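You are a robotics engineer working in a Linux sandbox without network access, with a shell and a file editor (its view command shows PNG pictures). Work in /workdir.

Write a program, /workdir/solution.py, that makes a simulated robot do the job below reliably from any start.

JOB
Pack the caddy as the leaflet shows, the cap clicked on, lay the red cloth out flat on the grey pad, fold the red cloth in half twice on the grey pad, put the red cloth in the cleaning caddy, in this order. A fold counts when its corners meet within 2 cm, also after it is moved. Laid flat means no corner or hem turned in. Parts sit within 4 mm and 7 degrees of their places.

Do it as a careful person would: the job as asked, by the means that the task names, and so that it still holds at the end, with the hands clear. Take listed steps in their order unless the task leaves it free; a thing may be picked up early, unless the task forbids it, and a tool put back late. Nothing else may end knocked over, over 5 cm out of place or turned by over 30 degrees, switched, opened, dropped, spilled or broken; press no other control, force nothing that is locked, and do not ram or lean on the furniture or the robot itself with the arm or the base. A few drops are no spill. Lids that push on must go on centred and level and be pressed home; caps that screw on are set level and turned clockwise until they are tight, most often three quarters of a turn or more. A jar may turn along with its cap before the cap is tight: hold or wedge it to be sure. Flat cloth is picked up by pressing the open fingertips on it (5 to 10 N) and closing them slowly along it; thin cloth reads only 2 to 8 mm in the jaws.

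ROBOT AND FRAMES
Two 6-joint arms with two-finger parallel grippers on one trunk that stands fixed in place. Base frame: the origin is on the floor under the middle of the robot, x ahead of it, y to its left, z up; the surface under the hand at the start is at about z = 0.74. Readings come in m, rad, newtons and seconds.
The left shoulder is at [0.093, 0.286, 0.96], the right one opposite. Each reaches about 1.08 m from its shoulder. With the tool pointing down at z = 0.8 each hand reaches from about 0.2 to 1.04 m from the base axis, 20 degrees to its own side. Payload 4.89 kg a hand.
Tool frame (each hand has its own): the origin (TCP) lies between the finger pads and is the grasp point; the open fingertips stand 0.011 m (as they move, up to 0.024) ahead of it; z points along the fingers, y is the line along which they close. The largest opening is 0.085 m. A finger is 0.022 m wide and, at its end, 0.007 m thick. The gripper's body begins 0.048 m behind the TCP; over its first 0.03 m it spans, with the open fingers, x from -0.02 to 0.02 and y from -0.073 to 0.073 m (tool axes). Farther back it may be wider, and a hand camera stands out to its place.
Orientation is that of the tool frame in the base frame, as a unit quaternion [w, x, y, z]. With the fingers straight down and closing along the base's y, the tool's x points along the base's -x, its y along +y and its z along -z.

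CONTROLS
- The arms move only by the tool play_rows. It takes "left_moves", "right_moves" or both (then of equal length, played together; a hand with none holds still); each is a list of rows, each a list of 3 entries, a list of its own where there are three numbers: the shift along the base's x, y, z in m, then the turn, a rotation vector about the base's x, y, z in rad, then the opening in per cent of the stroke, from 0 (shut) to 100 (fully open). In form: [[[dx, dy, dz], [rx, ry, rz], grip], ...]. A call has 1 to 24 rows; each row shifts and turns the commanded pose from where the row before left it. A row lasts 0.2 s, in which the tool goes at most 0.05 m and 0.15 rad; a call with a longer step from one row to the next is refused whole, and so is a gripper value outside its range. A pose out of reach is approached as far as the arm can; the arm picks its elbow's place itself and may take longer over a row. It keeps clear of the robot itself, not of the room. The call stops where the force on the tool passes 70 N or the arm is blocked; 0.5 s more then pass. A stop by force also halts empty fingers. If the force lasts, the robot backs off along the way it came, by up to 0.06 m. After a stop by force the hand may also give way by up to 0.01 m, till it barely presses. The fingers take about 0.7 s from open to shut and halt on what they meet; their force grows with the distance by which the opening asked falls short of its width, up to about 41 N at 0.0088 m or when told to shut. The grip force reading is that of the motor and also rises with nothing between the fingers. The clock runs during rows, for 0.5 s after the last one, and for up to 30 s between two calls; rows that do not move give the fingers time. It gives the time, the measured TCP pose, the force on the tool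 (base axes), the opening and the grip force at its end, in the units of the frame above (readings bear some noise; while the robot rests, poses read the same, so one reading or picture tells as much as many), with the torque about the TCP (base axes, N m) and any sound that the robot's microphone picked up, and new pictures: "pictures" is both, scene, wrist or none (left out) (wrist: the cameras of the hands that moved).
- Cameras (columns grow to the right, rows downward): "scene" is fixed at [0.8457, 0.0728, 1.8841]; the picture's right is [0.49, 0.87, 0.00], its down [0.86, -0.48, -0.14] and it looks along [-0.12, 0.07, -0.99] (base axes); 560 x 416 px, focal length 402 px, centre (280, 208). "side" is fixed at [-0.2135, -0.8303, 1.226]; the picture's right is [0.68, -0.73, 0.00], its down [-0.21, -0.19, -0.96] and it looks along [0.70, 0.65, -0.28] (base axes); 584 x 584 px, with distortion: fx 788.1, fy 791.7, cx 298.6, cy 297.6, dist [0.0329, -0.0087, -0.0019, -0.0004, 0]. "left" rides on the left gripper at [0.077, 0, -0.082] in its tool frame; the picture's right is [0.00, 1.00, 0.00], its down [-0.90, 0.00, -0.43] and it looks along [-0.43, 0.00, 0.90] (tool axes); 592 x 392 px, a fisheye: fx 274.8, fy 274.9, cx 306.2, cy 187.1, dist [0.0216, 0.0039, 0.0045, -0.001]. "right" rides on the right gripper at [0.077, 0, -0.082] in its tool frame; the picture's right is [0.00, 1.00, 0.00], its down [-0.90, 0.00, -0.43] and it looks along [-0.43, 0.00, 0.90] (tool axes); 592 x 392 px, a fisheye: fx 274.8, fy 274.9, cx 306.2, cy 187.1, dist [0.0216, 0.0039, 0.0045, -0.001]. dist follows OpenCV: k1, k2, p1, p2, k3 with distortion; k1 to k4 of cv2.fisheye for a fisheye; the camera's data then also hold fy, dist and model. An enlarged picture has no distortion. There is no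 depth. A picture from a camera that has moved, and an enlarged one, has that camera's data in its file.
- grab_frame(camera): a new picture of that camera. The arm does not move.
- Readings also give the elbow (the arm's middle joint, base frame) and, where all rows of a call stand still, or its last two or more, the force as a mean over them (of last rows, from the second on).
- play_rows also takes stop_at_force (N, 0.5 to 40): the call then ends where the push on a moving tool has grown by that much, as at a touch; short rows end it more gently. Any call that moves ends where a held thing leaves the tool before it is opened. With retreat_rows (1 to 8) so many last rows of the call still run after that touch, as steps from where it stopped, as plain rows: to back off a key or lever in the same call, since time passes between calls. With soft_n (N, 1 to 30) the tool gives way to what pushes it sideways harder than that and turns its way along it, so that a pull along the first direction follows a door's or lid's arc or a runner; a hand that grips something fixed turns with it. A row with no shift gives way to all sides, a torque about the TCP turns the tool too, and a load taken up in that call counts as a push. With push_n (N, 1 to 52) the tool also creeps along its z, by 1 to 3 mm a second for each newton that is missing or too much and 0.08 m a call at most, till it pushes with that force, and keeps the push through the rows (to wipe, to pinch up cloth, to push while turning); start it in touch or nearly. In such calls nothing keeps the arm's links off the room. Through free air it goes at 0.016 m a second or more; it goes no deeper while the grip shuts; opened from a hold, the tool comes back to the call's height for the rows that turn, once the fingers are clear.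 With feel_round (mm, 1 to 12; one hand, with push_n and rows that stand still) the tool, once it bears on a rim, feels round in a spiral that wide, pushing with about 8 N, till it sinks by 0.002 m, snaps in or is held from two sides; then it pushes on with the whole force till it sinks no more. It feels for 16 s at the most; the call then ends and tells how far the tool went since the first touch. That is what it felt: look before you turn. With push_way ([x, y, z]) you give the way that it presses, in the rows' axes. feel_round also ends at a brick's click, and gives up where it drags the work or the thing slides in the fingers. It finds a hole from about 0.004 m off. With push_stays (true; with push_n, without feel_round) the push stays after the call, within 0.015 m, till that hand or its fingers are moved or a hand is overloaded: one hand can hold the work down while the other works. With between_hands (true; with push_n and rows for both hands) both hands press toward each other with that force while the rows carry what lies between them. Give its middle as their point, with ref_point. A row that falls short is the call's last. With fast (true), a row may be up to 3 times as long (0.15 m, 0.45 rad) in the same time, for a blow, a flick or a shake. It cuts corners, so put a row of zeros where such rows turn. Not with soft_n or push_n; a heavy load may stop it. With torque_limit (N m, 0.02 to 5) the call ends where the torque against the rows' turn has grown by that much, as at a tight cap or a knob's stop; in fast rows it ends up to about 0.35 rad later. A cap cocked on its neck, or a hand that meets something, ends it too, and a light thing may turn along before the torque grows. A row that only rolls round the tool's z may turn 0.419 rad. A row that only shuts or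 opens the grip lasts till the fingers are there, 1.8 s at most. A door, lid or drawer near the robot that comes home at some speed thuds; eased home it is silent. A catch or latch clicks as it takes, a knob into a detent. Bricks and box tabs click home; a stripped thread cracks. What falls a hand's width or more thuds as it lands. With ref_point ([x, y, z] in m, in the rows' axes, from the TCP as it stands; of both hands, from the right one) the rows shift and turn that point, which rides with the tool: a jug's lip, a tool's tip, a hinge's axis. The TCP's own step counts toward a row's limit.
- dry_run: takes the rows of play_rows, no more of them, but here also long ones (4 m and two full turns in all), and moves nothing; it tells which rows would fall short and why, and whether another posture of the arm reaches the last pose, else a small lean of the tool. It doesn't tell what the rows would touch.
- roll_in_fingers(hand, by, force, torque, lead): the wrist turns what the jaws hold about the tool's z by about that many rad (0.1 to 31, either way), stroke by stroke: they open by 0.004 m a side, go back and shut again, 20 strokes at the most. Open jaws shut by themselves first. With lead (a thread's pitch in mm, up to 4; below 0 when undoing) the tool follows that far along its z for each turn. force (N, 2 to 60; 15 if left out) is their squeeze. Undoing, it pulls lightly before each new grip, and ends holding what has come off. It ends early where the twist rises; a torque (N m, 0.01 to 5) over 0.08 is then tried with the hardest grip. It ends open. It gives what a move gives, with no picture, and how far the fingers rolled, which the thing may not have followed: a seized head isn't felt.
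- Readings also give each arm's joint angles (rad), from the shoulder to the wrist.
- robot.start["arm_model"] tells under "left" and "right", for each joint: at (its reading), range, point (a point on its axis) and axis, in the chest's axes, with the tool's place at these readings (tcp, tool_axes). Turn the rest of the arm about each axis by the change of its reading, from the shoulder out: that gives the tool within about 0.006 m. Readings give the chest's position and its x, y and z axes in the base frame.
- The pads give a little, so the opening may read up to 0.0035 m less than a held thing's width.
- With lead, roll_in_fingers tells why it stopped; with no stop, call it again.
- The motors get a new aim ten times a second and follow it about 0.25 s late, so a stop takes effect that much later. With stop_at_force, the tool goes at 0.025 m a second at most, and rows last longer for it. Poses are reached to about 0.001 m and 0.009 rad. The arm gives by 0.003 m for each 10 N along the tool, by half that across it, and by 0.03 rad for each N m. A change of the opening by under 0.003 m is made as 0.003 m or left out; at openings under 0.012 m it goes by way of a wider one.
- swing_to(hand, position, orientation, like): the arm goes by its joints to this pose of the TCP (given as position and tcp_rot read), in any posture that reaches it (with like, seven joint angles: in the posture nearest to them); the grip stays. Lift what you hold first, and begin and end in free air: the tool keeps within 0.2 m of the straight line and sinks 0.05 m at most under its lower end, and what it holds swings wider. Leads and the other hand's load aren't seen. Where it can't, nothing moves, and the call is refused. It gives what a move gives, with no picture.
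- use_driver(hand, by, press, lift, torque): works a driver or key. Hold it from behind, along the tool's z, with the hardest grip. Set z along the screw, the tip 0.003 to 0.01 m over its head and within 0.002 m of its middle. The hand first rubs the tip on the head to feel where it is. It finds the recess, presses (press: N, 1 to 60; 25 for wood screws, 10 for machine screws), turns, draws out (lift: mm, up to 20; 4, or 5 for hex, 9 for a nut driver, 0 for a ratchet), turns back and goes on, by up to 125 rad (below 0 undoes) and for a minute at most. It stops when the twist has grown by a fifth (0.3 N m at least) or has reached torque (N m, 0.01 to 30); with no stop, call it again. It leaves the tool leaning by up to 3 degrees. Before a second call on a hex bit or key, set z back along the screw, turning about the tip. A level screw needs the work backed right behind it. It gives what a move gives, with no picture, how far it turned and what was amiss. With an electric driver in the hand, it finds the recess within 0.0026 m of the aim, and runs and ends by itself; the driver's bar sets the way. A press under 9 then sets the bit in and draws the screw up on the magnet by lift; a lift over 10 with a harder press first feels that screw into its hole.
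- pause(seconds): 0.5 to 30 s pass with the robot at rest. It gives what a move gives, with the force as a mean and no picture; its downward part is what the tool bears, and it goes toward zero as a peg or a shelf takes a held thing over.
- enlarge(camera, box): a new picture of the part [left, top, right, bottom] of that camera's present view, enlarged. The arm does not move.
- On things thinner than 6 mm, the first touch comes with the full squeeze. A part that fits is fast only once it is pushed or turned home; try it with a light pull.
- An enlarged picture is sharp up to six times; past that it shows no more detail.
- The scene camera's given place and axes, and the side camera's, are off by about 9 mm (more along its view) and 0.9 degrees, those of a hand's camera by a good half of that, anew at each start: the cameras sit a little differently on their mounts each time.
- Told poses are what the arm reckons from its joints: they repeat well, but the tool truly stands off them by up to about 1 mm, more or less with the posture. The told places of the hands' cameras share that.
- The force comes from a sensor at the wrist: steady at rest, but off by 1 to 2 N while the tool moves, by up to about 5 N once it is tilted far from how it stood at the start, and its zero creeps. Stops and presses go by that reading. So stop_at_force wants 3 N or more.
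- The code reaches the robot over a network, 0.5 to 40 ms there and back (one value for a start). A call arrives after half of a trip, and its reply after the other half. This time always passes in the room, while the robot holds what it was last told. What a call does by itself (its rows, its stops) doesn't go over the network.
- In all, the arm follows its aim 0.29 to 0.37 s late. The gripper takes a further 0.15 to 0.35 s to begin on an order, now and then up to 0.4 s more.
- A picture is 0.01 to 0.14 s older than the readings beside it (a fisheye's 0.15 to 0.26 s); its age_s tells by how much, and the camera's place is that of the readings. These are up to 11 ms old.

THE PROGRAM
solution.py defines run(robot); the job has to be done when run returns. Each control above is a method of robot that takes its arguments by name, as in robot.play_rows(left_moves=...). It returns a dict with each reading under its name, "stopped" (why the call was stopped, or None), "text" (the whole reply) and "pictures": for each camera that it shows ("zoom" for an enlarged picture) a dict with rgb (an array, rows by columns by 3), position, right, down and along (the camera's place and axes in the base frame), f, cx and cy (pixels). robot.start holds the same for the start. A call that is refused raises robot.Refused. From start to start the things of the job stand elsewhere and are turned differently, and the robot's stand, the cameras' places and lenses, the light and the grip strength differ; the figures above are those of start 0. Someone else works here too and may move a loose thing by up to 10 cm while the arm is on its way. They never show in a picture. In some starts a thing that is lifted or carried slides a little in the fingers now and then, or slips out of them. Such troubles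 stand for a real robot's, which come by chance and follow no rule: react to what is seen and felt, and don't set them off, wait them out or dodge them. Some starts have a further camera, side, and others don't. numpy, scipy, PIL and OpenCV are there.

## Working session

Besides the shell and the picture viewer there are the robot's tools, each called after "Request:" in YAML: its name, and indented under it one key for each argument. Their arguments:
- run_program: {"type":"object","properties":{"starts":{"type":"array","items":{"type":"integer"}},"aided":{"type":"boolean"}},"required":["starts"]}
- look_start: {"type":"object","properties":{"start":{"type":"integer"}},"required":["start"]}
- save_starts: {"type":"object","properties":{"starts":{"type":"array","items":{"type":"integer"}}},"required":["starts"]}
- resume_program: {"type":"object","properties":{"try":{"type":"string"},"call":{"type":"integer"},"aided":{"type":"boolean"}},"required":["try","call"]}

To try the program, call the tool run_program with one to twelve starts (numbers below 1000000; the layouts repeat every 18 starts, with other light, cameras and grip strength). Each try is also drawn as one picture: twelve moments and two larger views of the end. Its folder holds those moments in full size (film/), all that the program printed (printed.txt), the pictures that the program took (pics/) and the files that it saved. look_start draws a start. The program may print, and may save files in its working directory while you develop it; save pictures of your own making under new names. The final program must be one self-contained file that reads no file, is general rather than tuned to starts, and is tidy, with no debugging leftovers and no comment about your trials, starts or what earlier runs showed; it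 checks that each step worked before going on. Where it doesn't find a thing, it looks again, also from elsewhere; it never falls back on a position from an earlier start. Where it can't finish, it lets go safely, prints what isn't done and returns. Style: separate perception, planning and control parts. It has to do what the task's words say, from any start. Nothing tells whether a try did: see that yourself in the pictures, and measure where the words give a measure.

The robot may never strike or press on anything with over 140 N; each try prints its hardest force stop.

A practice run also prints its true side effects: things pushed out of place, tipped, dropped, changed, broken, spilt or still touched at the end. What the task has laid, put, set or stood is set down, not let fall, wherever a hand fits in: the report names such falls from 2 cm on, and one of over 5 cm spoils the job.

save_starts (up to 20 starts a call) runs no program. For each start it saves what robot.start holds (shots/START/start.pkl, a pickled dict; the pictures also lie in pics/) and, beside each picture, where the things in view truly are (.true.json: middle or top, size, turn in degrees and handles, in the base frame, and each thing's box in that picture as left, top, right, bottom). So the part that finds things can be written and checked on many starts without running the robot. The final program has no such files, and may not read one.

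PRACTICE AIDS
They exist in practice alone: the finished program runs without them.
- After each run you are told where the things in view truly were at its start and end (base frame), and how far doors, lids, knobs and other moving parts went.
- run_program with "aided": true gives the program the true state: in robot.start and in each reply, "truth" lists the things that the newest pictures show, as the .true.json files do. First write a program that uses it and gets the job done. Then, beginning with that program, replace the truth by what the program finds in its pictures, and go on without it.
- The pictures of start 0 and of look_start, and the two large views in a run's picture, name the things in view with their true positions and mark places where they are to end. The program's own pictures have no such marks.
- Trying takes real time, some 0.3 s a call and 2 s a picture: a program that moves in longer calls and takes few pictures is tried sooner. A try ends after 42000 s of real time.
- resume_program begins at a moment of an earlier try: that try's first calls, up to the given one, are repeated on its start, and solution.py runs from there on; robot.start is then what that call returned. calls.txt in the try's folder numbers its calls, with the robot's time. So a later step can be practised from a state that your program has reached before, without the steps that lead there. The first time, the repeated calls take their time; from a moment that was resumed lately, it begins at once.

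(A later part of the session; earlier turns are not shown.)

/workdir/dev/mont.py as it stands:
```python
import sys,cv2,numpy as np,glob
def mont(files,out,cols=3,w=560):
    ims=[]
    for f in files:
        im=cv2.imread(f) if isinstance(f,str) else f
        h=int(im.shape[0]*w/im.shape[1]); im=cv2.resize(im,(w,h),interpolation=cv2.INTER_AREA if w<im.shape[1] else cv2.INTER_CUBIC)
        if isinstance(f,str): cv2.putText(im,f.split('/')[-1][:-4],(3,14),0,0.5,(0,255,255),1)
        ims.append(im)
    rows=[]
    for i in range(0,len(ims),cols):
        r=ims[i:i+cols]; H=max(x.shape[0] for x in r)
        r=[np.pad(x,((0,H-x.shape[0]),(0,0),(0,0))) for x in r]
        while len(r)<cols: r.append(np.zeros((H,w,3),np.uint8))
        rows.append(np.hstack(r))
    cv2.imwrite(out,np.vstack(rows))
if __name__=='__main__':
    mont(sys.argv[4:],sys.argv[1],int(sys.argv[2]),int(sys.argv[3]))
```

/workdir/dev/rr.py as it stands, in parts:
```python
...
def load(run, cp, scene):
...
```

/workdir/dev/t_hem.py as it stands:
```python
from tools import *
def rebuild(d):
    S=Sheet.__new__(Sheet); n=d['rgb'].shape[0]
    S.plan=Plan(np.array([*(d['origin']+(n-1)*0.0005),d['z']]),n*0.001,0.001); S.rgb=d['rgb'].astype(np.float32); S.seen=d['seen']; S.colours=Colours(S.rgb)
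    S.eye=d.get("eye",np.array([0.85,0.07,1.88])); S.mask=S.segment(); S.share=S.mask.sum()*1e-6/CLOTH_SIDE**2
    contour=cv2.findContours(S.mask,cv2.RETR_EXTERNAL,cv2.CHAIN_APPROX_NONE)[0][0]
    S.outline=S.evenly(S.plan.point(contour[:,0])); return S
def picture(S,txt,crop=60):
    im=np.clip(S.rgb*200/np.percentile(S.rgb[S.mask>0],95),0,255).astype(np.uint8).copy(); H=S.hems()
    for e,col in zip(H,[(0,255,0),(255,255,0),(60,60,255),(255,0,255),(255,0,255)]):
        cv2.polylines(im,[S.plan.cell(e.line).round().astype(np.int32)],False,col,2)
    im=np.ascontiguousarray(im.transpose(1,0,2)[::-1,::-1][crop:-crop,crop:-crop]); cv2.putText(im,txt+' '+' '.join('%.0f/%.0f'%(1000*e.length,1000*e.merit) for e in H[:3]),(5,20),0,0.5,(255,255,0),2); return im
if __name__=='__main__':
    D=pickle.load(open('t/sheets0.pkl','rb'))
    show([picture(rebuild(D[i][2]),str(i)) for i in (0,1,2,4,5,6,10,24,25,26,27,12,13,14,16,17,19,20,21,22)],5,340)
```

View /workdir/v/a.png

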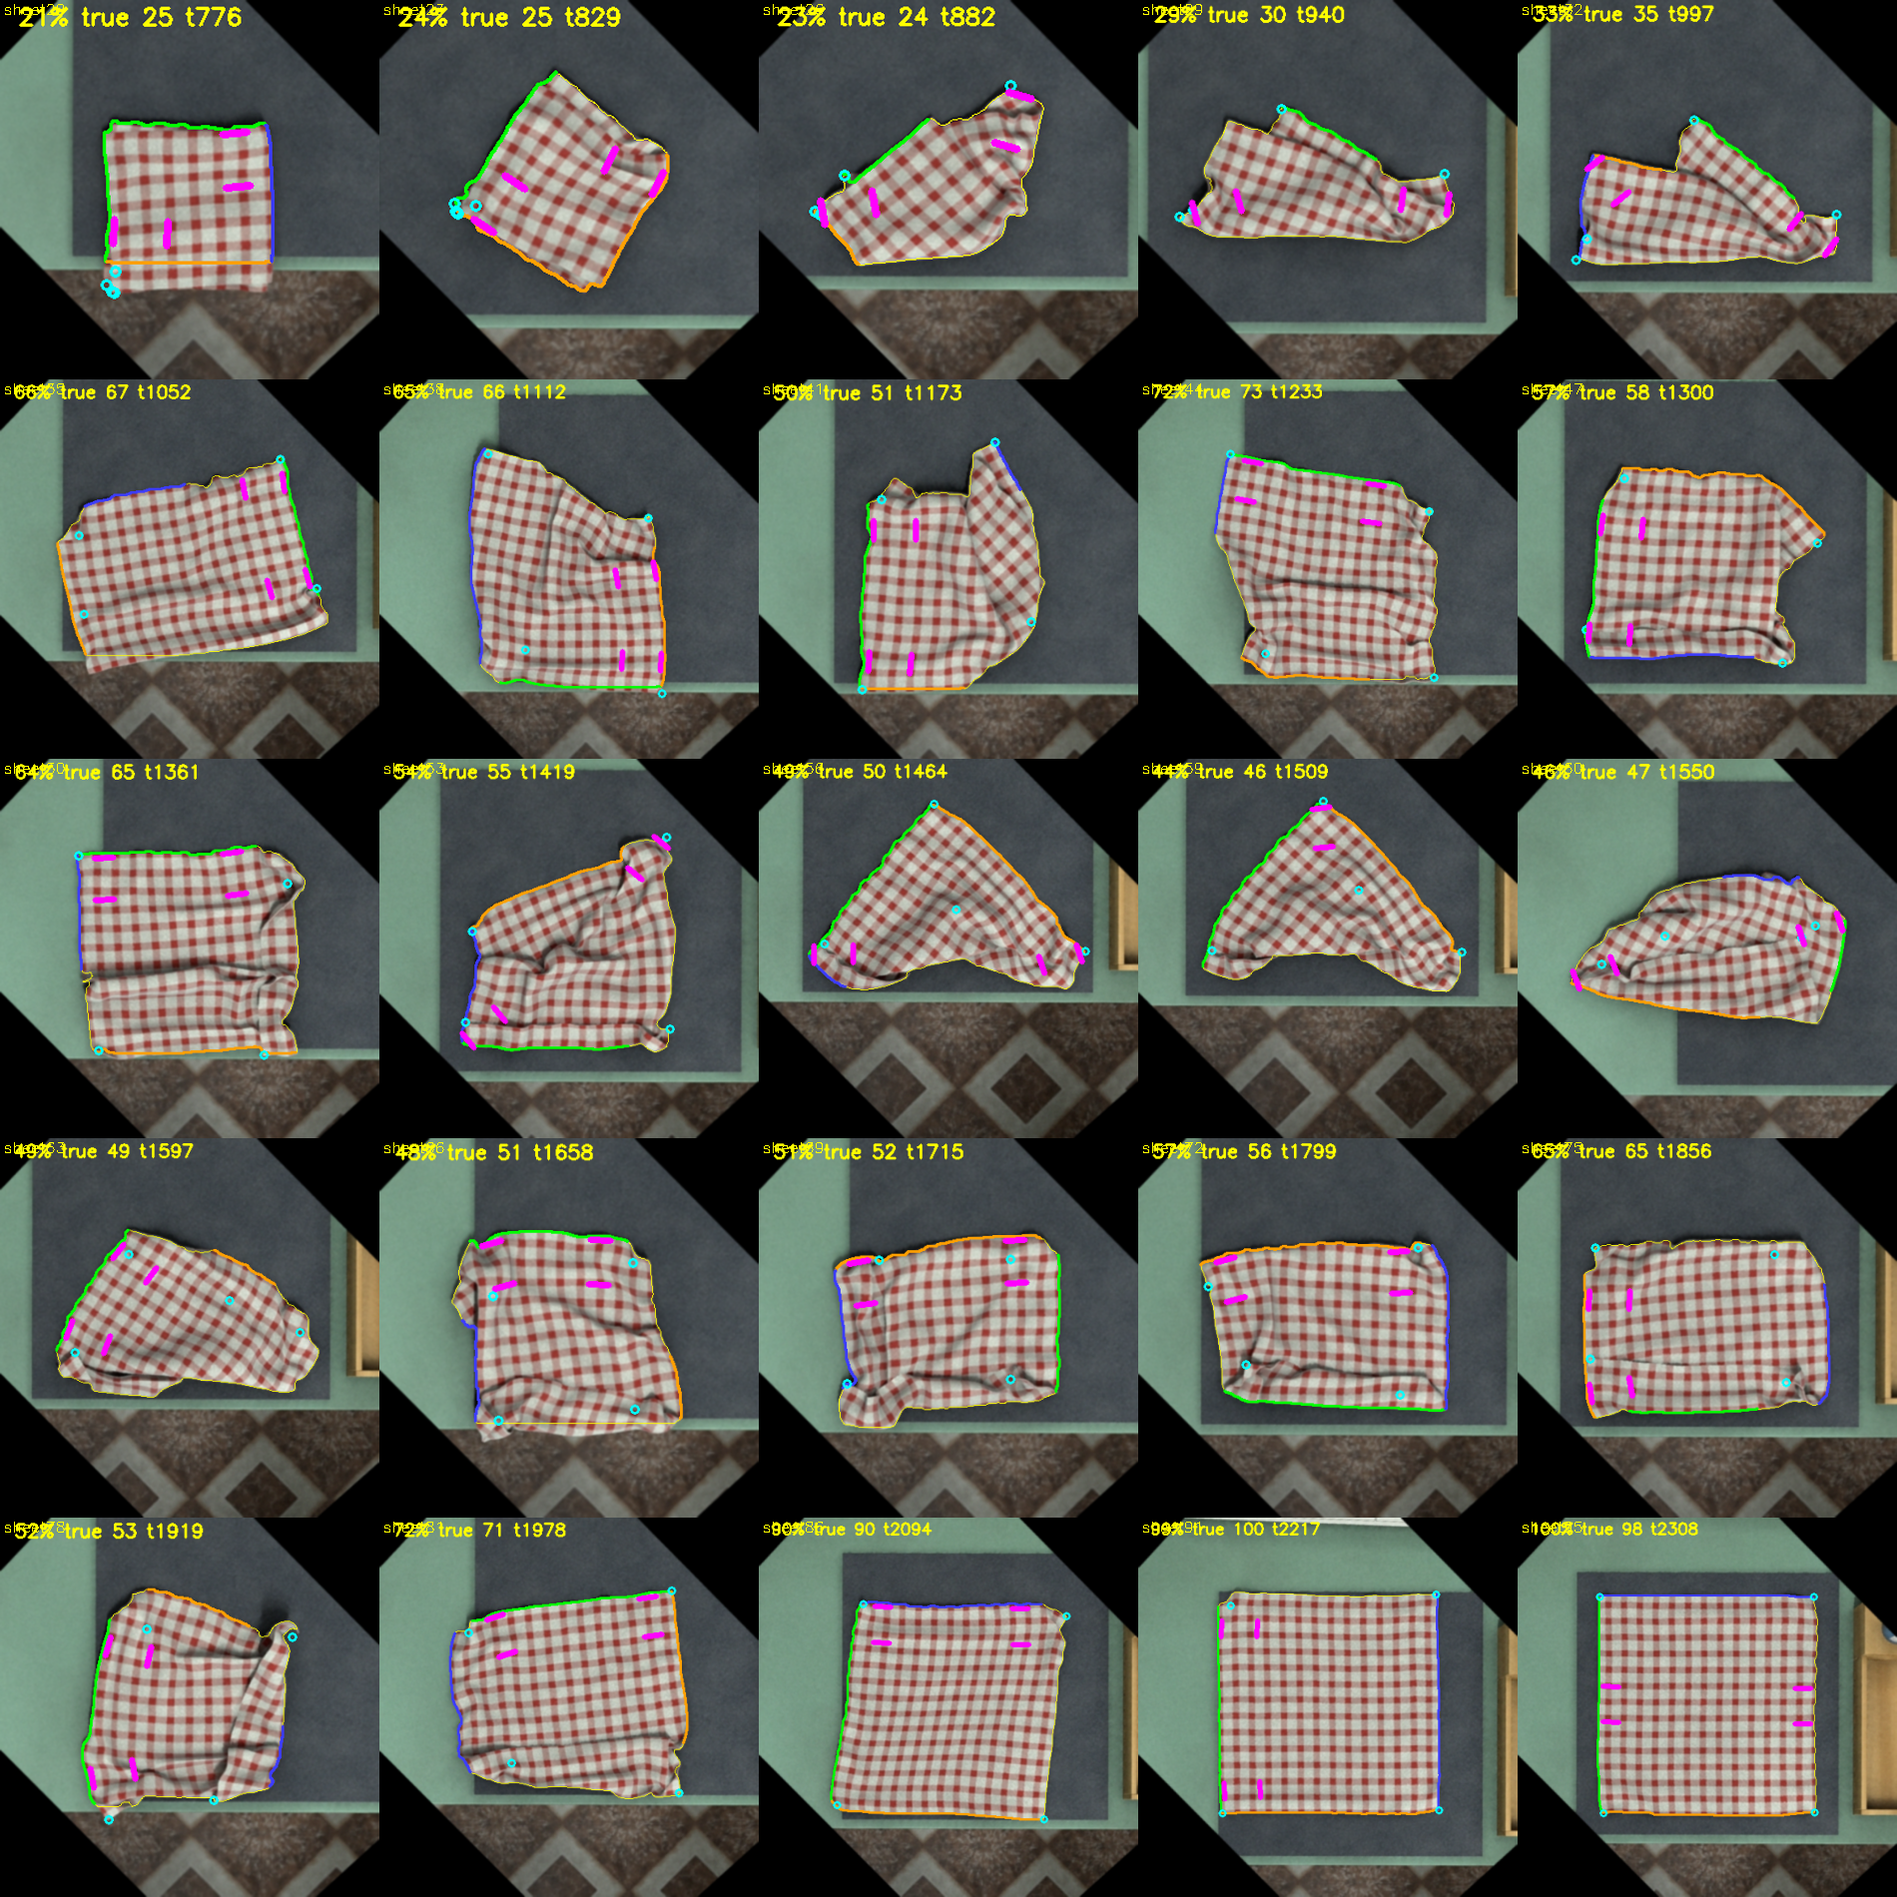

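```bash
cd /workdir/dev; sed -n 1,60p t_cloth.py; python3 - <<'E'
from tools import *
import t_cloth
ims=[]
for f in ('050_start102/sheet95','050_start91/sheet13','050_start102/sheet50','050_start102/sheet38'):
    try: S=t_cloth.rebuild(pickle.load(open('/workdir/runs/%s.pkl'%f,'rb')))
    except Exception as e: print(e); continue
    im=np.clip(S.rgb/S.rgb.max()*255,0,255).astype(np.uint8); ys,xs=np.nonzero(S.mask); cy,cx=int(ys.mean()),int(xs.mean())
    im=cv2.copyMakeBorder(im,100,100,100,100,0)[cy-70:cy+270,cx-70:cx+270]
    ims.append(cv2.resize(im,None,fx=2.6,fy=2.6,interpolation=cv2.INTER_CUBIC))
cv2.imwrite('/workdir/v/a.png',np.vstack([np.hstack(ims[:2]),np.hstack(ims[2:])])[...,::-1])
E
```

```text
from t_hem import *
import time,lib
D=None
def moved(S,shift):
    S=copy.copy(S); S.plan=copy.copy(S.plan); S.plan.origin=S.plan.origin+shift[:2]; S.outline=S.outline+at_height(shift,0); return S
class Q:
    def __init__(s,m,a,b,yaw=0):
        R=turn(UP*yaw); s.corners=m+np.array([[a,-b,0],[a,b,0],[-a,b,0],[-a,-b,0]])@R.T/2; s.outs=[R@heading(i*math.pi/2) for i in range(4)]; s.middle=m; s.lengths=np.array([b,a,b,a])
    def midpoint(s,e): return (s.corners[e]+s.corners[(e+1)%4])/2
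def desc(c): return 'NONE' if c is None else 'cost %.1f %s %s'%(c.cost,'FLIP'*getattr(c,'flip',0),c.way[:2].round())+' '.join('%s %.2f>%.2f d%.0f'%(h[0],np.linalg.norm(x.tilt),np.linalg.norm(c.end[h].tilt),1000*x.draw) for h,x in c.start.items())
def setup(s):
    st=pickle.load(open(f'/workdir/shots/{s}/start.pkl','rb')); R=FakeRig(st); T={}
    for f in glob.glob(f'/workdir/shots/{s}/pics/*.true.json'):
        for t in json.load(open(f))['things']: T.setdefault(t['name'],{}).update(t)
    room=Room(); room.pad=Pose(T['grey pad']['top']); room.caddy=Pose(room.pad.p+[-0.01,-0.31,-0.004]); room.packed=set(PARTS); room.outline=np.array([[-1,0,room.pad.p[0]-0.19]])
    room.leaflet=Box(Pose(room.pad.apply([0.2,0,0]),turn([0,0.55,0]))@Pose([0.05,0,0.16]),(0.1,0.46,0.38))
    return R,room,T
if __name__=='__main__':
  SH={i:rebuild(D[i][2]) for i in (0,2,4,10,1,14,22)}
  for s in map(int,sys.argv[1:]):
    R,room,T=setup(s); pl=ClothPlanner(R.arms,room); print(s,room.pad.p)
    for i,S in SH.items():
        m=np.array(T['red cloth']['centre']) if i in (0,2,4,10) else room.pad.p+[0,0.03,0]
        S=moved(S,m-S.outline.mean(0)); t0=time.time()
        for k,g in enumerate(spreading_grabs(S)):
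            c=pl.spreading(g)
            if c and i!=22: break
            if i==22 and k<4: print('      hem',g.body.round(),desc(c))
            if i==22 and k==3: break
        print('  sheet',i,'grab',k,'unseen %.2f'%g.unseen,desc(c),'%.1fs'%(time.time()-t0))
    m=room.pad.p+[0,0.01,0.002]
    for tag,q,e in (('f1 side',Q(m,.296,.296),(1,3)),('f2 x',Q(m,.296,.148),(0,2)),('f1 x',Q(m,.296,.296),(0,2)),('f2 side',Q(m,.148,.296),(1,3))):
        t0=time.time(); print('  ',tag,desc(pl.folding(q,e)),'%.1fs'%(time.time()-t0))
    for sp in range(4): print('   stow',sp,desc(pl.stowing(Q(m,.148,.148),sp)))
```

View /workdir/v/a.png

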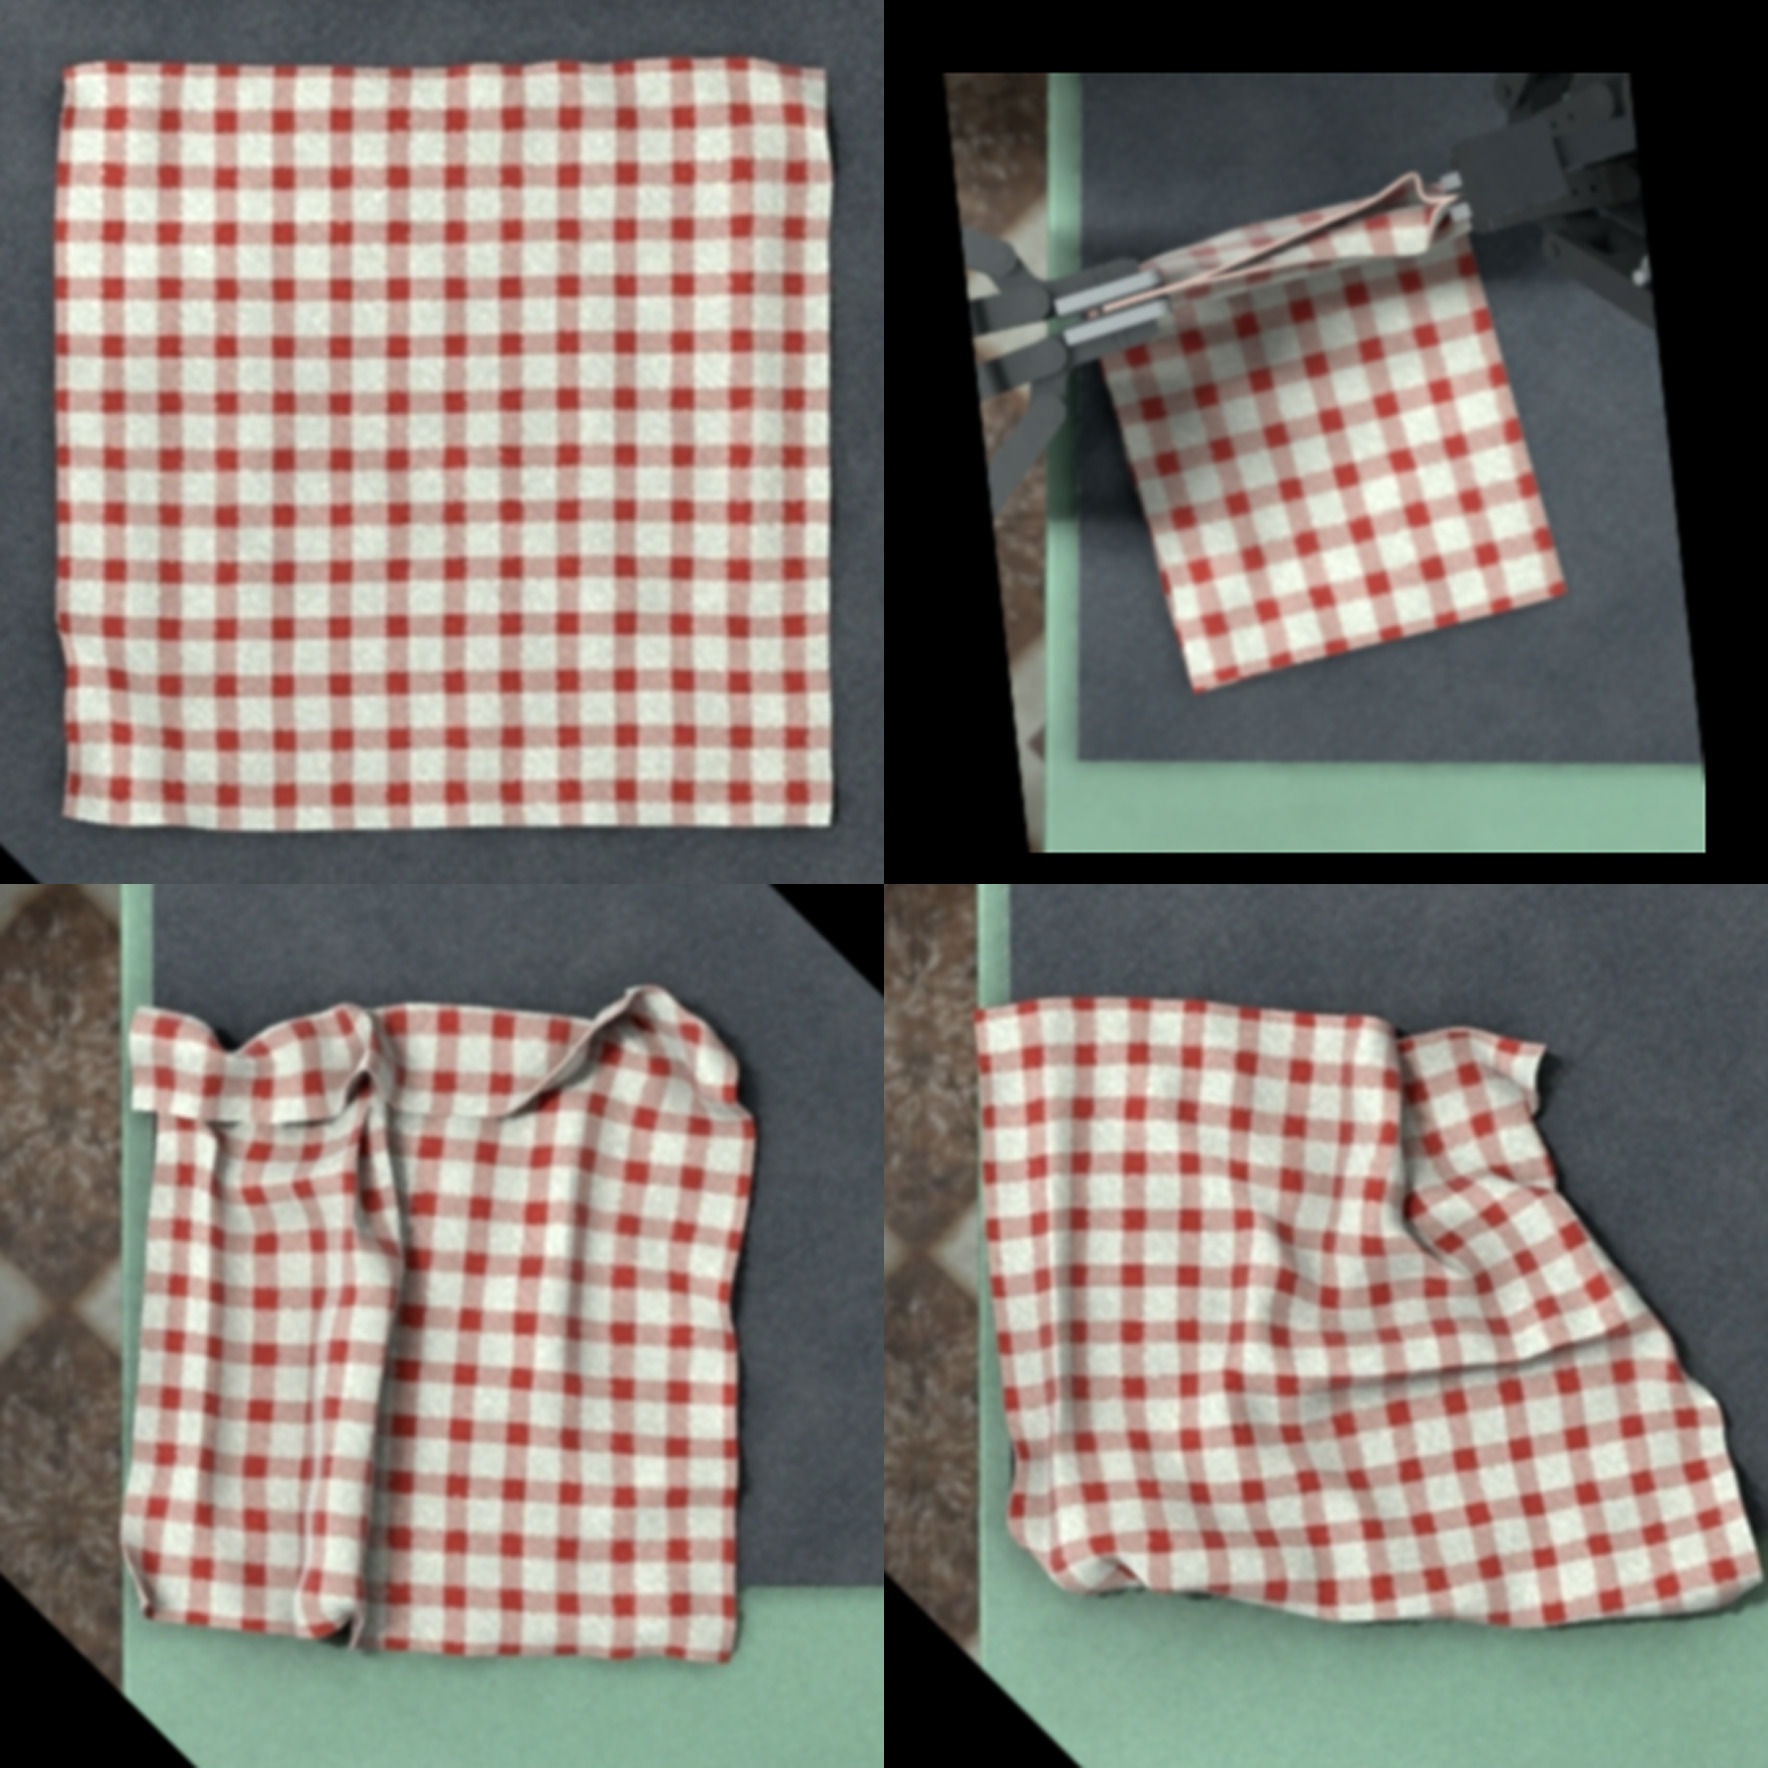

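```bash
cd /workdir/dev; ls; wc -l src/*.py; cat src/40_cloth.py
```

```text
b1.py
b2.py
b3.py
b_a.py
b_p.py
b_q.py
b_s.py
b_x1.py
b_y1.py
build.py
c1.py
clean.py
dbg.py
e1.py
e2.py
e21.py
e3.py
e4.py
e5.py
e6.py
e7.py
e8.py
e9.py
ed.py
f1.py
f2.py
fake.py
fake2.py
fake_stow.py
fakebody.py
grid.py
lib.py
mk.py
mont.py
rr.py
see.sh
seq.py
show.sh
src
t1.py
t10.py
t2.py
t3.py
t4.py
t5.py
t6.py
t7.py
t8.py
t9.py
t_bot.py
t_brush.py
t_cal.py
t_cloth.py
t_col.py
t_data.py
t_elbow.py
t_end.py
t_felt.py
t_flat.py
t_folds.py
t_heap.py
t_heaps.py
t_held.py
t_hem.py
t_inhand.py
t_inhand2.py
t_lay.py
t_meas.py
t_parts.py
t_plan.py
t_prop.py
t_rake.py
t_sheet.py
tools.py
undef.py
v_.py
var.py
x_cloth.py
    31 src/00_head.py
   114 src/10_geom.py
   189 src/20_camera.py
   138 src/25_edges.py
   182 src/30_fixtures.py
   278 src/35_parts.py
   222 src/40_cloth.py
   124 src/50_kin.py
   127 src/55_room.py
   172 src/57_grasps.py
   513 src/60_holds.py
   150 src/70_ctl.py
   319 src/72_survey.py
   238 src/75_pack.py
   368 src/80_fold.py
    68 src/90_job.py
  3233 total
# ======================================================================================
# Perception: the cloth
# ======================================================================================

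CLOTH_SIDE = 0.296
# With no, one and two folds: the limits of the sides along and across the first fold, and of unevenness.
LIMITS = (((0.286, 0.308), (0.286, 0.308), 0.008),
          ((0.284, 0.307), (0.138, 0.156), 0.01),
          ((0.126, 0.163), (0.138, 0.163), 0.014))


def disc(radius):
    return cv2.getStructuringElement(cv2.MORPH_ELLIPSE, (2 * radius + 1,) * 2)


class Edge:
    """A stretch of the cloth's outline, with a point for each millimetre and the cloth on its left."""

    def __init__(self, line, merit=0.0):
        self.line, self.merit = line, merit
        self.length = Sheet.STEP * (len(line) - 1)

    def at(self, run):
        """The point this far along, and the way out of the cloth there."""
        index = int(np.clip(run / Sheet.STEP, 0, len(self.line) - 1))
        near = self.line[max(index - 22, 0):index + 23]
        return self.line[index], np.cross(unit(near[-1] - near[0]), UP)


def straight_edge(points, origin, out):
    """The outward normal and the offset of the line through points that face about this way from the origin."""
    side = np.cross(UP, out)
    depth, across, weights = (points - origin) @ out, (points - origin) @ side, np.ones(len(points))
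    if len(points) < 20:
        raise Trouble("an edge of the cloth is not to be seen")
    for scale in (0.008, 0.004, 0.002, 0.002):
        slope, offset = np.polyfit(across, depth, 1, w=weights)
        inside = offset + slope * across - depth
        weights = 1 / (1 + (inside / np.where(inside > 0, scale, 2 * scale)) ** 2)
    normal = unit(out - slope * side)
    return normal, normal @ (origin + offset * out)


def meeting(first, second, height):
    """Where two straight edges meet."""
    return at_height(np.linalg.solve([first[0][:2], second[0][:2]], [first[1], second[1]]), height)


class Sheet:
    """The cloth as one view shows it, laid onto a level plane; share is how much of it lies open."""

    STEP = 0.001

    def __init__(self, view, centre, size, table):
        self.plan, self.eye = Plan(centre, size, self.STEP), view.pose.p
        self.rgb = cv2.GaussianBlur(self.plan.picture(view), (0, 0), 0.8)
        self.colours = Colours(self.rgb)
        self.seen = self.plan.seen(view) & within(table, self.plan.points, -0.004)
        self.mask = self.segment()
        self.share = self.mask.sum() * (self.STEP / CLOTH_SIDE) ** 2
        self.outline = np.zeros((0, 3))
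        if self.share:
            contour = cv2.findContours(self.mask, cv2.RETR_EXTERNAL, cv2.CHAIN_APPROX_NONE)[0][0]
            self.outline = self.evenly(self.plan.point(contour[:, 0]))

    def segment(self):
        """The checks that are red or pink, and the white ones among and beside them."""
        colours = self.colours
        pink = cv2.morphologyEx((colours.pink & self.seen).astype(np.uint8), cv2.MORPH_OPEN, disc(1))
        labels, count = ndimage.label(cv2.morphologyEx(pink, cv2.MORPH_CLOSE, disc(10)))
        sizes = np.bincount(labels.ravel(), minlength=2)[1:]
        if sizes.max() * self.STEP ** 2 < 0.001:
            return np.zeros_like(pink)
        core = ndimage.binary_fill_holes(labels == 1 + sizes.argmax()).astype(np.uint8)
        weight = (core & pink).astype(np.float32)
        red = self.rgb[..., 0]
        usual = cv2.blur(red * weight, (61, 61)) / (cv2.blur(weight, (61, 61)) + 1e-6)
        white = ((red > 0.72 * usual) & (colours.redness > -0.1) & ~colours.wood & ~colours.yellow
                 & (cv2.dilate(core, disc(22)) > 0) & self.seen)
        mask = cv2.morphologyEx((white | (weight > 0)).astype(np.uint8), cv2.MORPH_OPEN, disc(1))
        mask = cv2.morphologyEx(mask | cv2.erode(core, disc(5)), cv2.MORPH_CLOSE, disc(2))
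        labels, _ = ndimage.label(mask)
        return ndimage.binary_fill_holes(
            labels == 1 + np.bincount(labels.ravel())[1:].argmax()).astype(np.uint8)

    def evenly(self, points):
        """A closed line, smoothed, counterclockwise and with a point for each millimetre."""
        points = ndimage.gaussian_filter1d(points, 1.2, axis=0, mode="wrap")
        if np.cross(points - points.mean(0), np.roll(points, -1, 0) - points)[:, 2].sum() < 0:
            points = points[::-1]
        points = np.vstack([points, points[:1]])
        run = np.append(0.0, np.cumsum(np.linalg.norm(np.diff(points, axis=0), axis=1)))
        return np.column_stack([np.interp(np.arange(0, run[-1], self.STEP), run, c) for c in points.T])

    def bends(self, reach=16):
        """By how much the outline turns left round each of its points."""
        line = self.outline
        ahead, behind = np.roll(line, -reach, 0) - line, line - np.roll(line, reach, 0)
        return np.arctan2(np.cross(behind, ahead)[:, 2], (behind * ahead).sum(1))

    def alignment(self):
        """0 to 1 for each point of the outline: how well the checks run along it, as at a hem."""
        line = ndimage.gaussian_filter1d(self.outline, 6, axis=0, mode="wrap")
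        inward = np.cross(UP, np.roll(line, -1, 0) - np.roll(line, 1, 0))
        inward /= np.linalg.norm(inward, axis=1, keepdims=True)
        cells = self.plan.cell(line[:, None] + np.arange(0.003, 0.0245, self.STEP)[:, None] * inward[:, None])
        strip = cv2.remap(self.colours.redness.astype(np.float32), *np.float32(cells.transpose(2, 0, 1)),
                          cv2.INTER_LINEAR)

        def along(values):
            return ndimage.uniform_filter1d(values, 43, axis=0, mode="wrap")

        base = along(strip).mean(1) ** 2
        stripes = along(strip).var(1) * np.maximum(along(strip.mean(1) ** 2) - base, 0.0)
        return 2 * np.sqrt(stripes) / (along((strip ** 2).mean(1)) - base + 1e-9)

    def hems(self):
        """Stretches of the outline that are hems rather than folds, the best first."""
        count, bends = len(self.outline), self.bends()
        peaks = (bends == ndimage.maximum_filter1d(bends, 21, mode="wrap")) & (bends > 0.55)
        worth = np.clip(self.alignment() - 0.55, -0.2, 0.25) / 0.25
        worth[peaks & (bends > 1.15) | (bends < -1.0)] = -count
        line, peaks, hems = np.vstack([self.outline] * 3), np.flatnonzero(np.tile(peaks, 3)), []
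        first, size = np.meshgrid(np.arange(count, 2 * count, 2), np.arange(60, min(300, count // 2), 2))
        early, late = line[first + 30] - line[first], line[first + size] - line[first + size - 30]
        least = 0.7 if self.share > 0.35 else 0.15
        straight = (early * late).sum(-1) > least * (early ** 2).sum(-1)
        while first.size:
            total = np.cumsum(np.tile(worth, 3))
            merits = np.where(straight, total[first + size] - total[first - 1], 0.0)
            if merits.max() < 25:
                break
            a, b = first.flat[merits.argmax()], (first + size).flat[merits.argmax()]
            worth[np.arange(a, b) % count] = -count
            a = min(peaks[(peaks > a - 36) & (peaks < a + 10)], key=lambda i: abs(i - a), default=a)
            b = min(peaks[(peaks < b + 36) & (peaks > b - 10)], key=lambda i: abs(i - b), default=b)
            hems.append(Edge(line[a:b + 1], self.STEP * merits.max()))
        return hems

    def tips(self, shunned=None):
        """Where the outline juts out; first what looks like a corner and is far from the shunned point."""
        bends, aligned = self.bends(25), self.alignment()
        peaks = np.flatnonzero((bends == ndimage.maximum_filter1d(bends, 41, mode="wrap")) & (bends > 0.5))
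        scores = np.minimum(bends, 1.6) + np.roll(aligned, 28) + np.roll(aligned, -28)
        if shunned is not None:
            scores += 10 * np.linalg.norm(self.outline - shunned, axis=1)
        return self.outline[peaks[np.argsort(-scores[peaks])]]

    def ends(self):
        """The two points of the outline that lie farthest apart."""
        points = self.outline[::3]
        return points[list(np.unravel_index(cdist(points, points).argmax(), (len(points),) * 2))]

    def at(self, layer, points):
        """What a layer of the plan holds at these points."""
        cells = np.clip(self.plan.cell(points).round().astype(int), 0, len(layer) - 1)
        return layer[cells[:, 1], cells[:, 0]]

    def in_view(self, points):
        """Which of the points are well away from the table's edge and from what hides the cloth."""
        return self.at(cv2.erode(self.seen.astype(np.uint8), disc(6)), points) > 0

    def breadth(self, origin, out, beyond):
        """How broad the cloth is from this far on, going from the origin in the direction out."""
        line = self.outline[(self.outline - origin) @ out > beyond]
        return np.ptp(line @ np.cross(UP, out)) if len(line) else 0.0

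    def end(self, corner, out, way):
        """The Pose of the doubled cloth's end that faces about out: at its corners, with x toward its spine."""
        line = self.outline[self.in_view(self.outline)]
        inward, onward = (corner - line) @ out, (line - corner) @ way
        end = straight_edge(line[(np.abs(inward) < 0.025) & (np.abs(onward - 0.075) < 0.055)], corner, out)
        hem = straight_edge(line[(np.abs(onward) < 0.025) & (np.abs(inward - 0.05) < 0.03)], corner, -way)
        return Pose(meeting(end, hem, corner[2]), turn(UP * (bearing(way) + bearing(end[0]) - bearing(out))))

    def depth(self, points):
        """How far inside the outline the points lie; below zero outside."""
        return (np.where(self.at(self.mask, points) > 0, 1.0, -1.0)
                * cdist(np.asarray(points)[:, :2], self.outline[:, :2]).min(1))


class Quad:
    """Four straight edges fitted to a sheet's outline; edge i runs from corner i to the next.

    Edge 0 faces away from the robot. blunt tells how far each corner lies from the cloth;
    tucked allows for a corner that curls up, and so seems farther from the camera than it is.
    """

    def __init__(self, sheet):
        self.sheet, line, shown = sheet, sheet.outline, sheet.in_view(sheet.outline)
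        middle, _, angle = cv2.minAreaRect((1000 * line[:, :2]).astype(np.float32))
        middle, edges = at_height(np.array(middle) / 1000, sheet.plan.z), []
        for quarter in range(4):
            out = heading(wrap(math.radians(angle), math.pi / 2) + quarter * math.pi / 2)
            depth, across = (line - middle) @ out, np.abs((line - middle) @ np.cross(UP, out))
            near = (depth > 0.6 * depth.max()) & (across < 0.85 * across.max())
            edges.append(straight_edge(line[near & shown if (near & shown).sum() > 40 else near], middle, out))
        self.outs, offsets = map(np.array, zip(*edges))
        self.corners = np.array([meeting(edges[i - 1], edges[i], middle[2]) for i in range(4)])
        self.middle = self.corners.mean(0)
        self.lengths = np.linalg.norm(np.roll(self.corners, -1, 0) - self.corners, axis=1)
        self.blunt = cdist(self.corners, line).min(1) * sheet.in_view(self.corners)
        slants = [unit(c - self.middle) @ (c - sheet.eye) / (sheet.eye - c)[2] for c in self.corners]
        self.tucked = np.maximum(self.blunt + 0.01 * np.array(slants), 0.0)
        self.rim, self.strays = line[shown], np.abs((offsets - line[shown] @ self.outs.T).min(1))
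        self.ragged = self.strays.max(initial=0.0)  #D

    def midpoint(self, edge):
        return (self.corners[edge] + self.corners[(edge + 1) % 4]) / 2

    def flaw(self, folds, leeway=0.0):
        """Why this is not the whole cloth, lying neatly with so many folds; None if it is.

        The first fold lies at edge 0; while it is the only one, a hand holds it and it may be uneven.
        """
        along, across, ragged = LIMITS[folds]
        if not all(least - leeway < side < most for side, (least, most) in zip(self.lengths, (along, across) * 2)):
            return "its sides measure %s mm" % np.round(1000 * self.lengths).astype(int).tolist()
        points, misses = np.vstack([self.rim, self.corners]), np.append(self.strays, self.blunt - 0.003)
        if misses[(points - self.middle) @ self.outs[0] < (0.035 if folds == 1 else 1.0)].max() > ragged + leeway:
            return "its outline is ragged"
        return None
```

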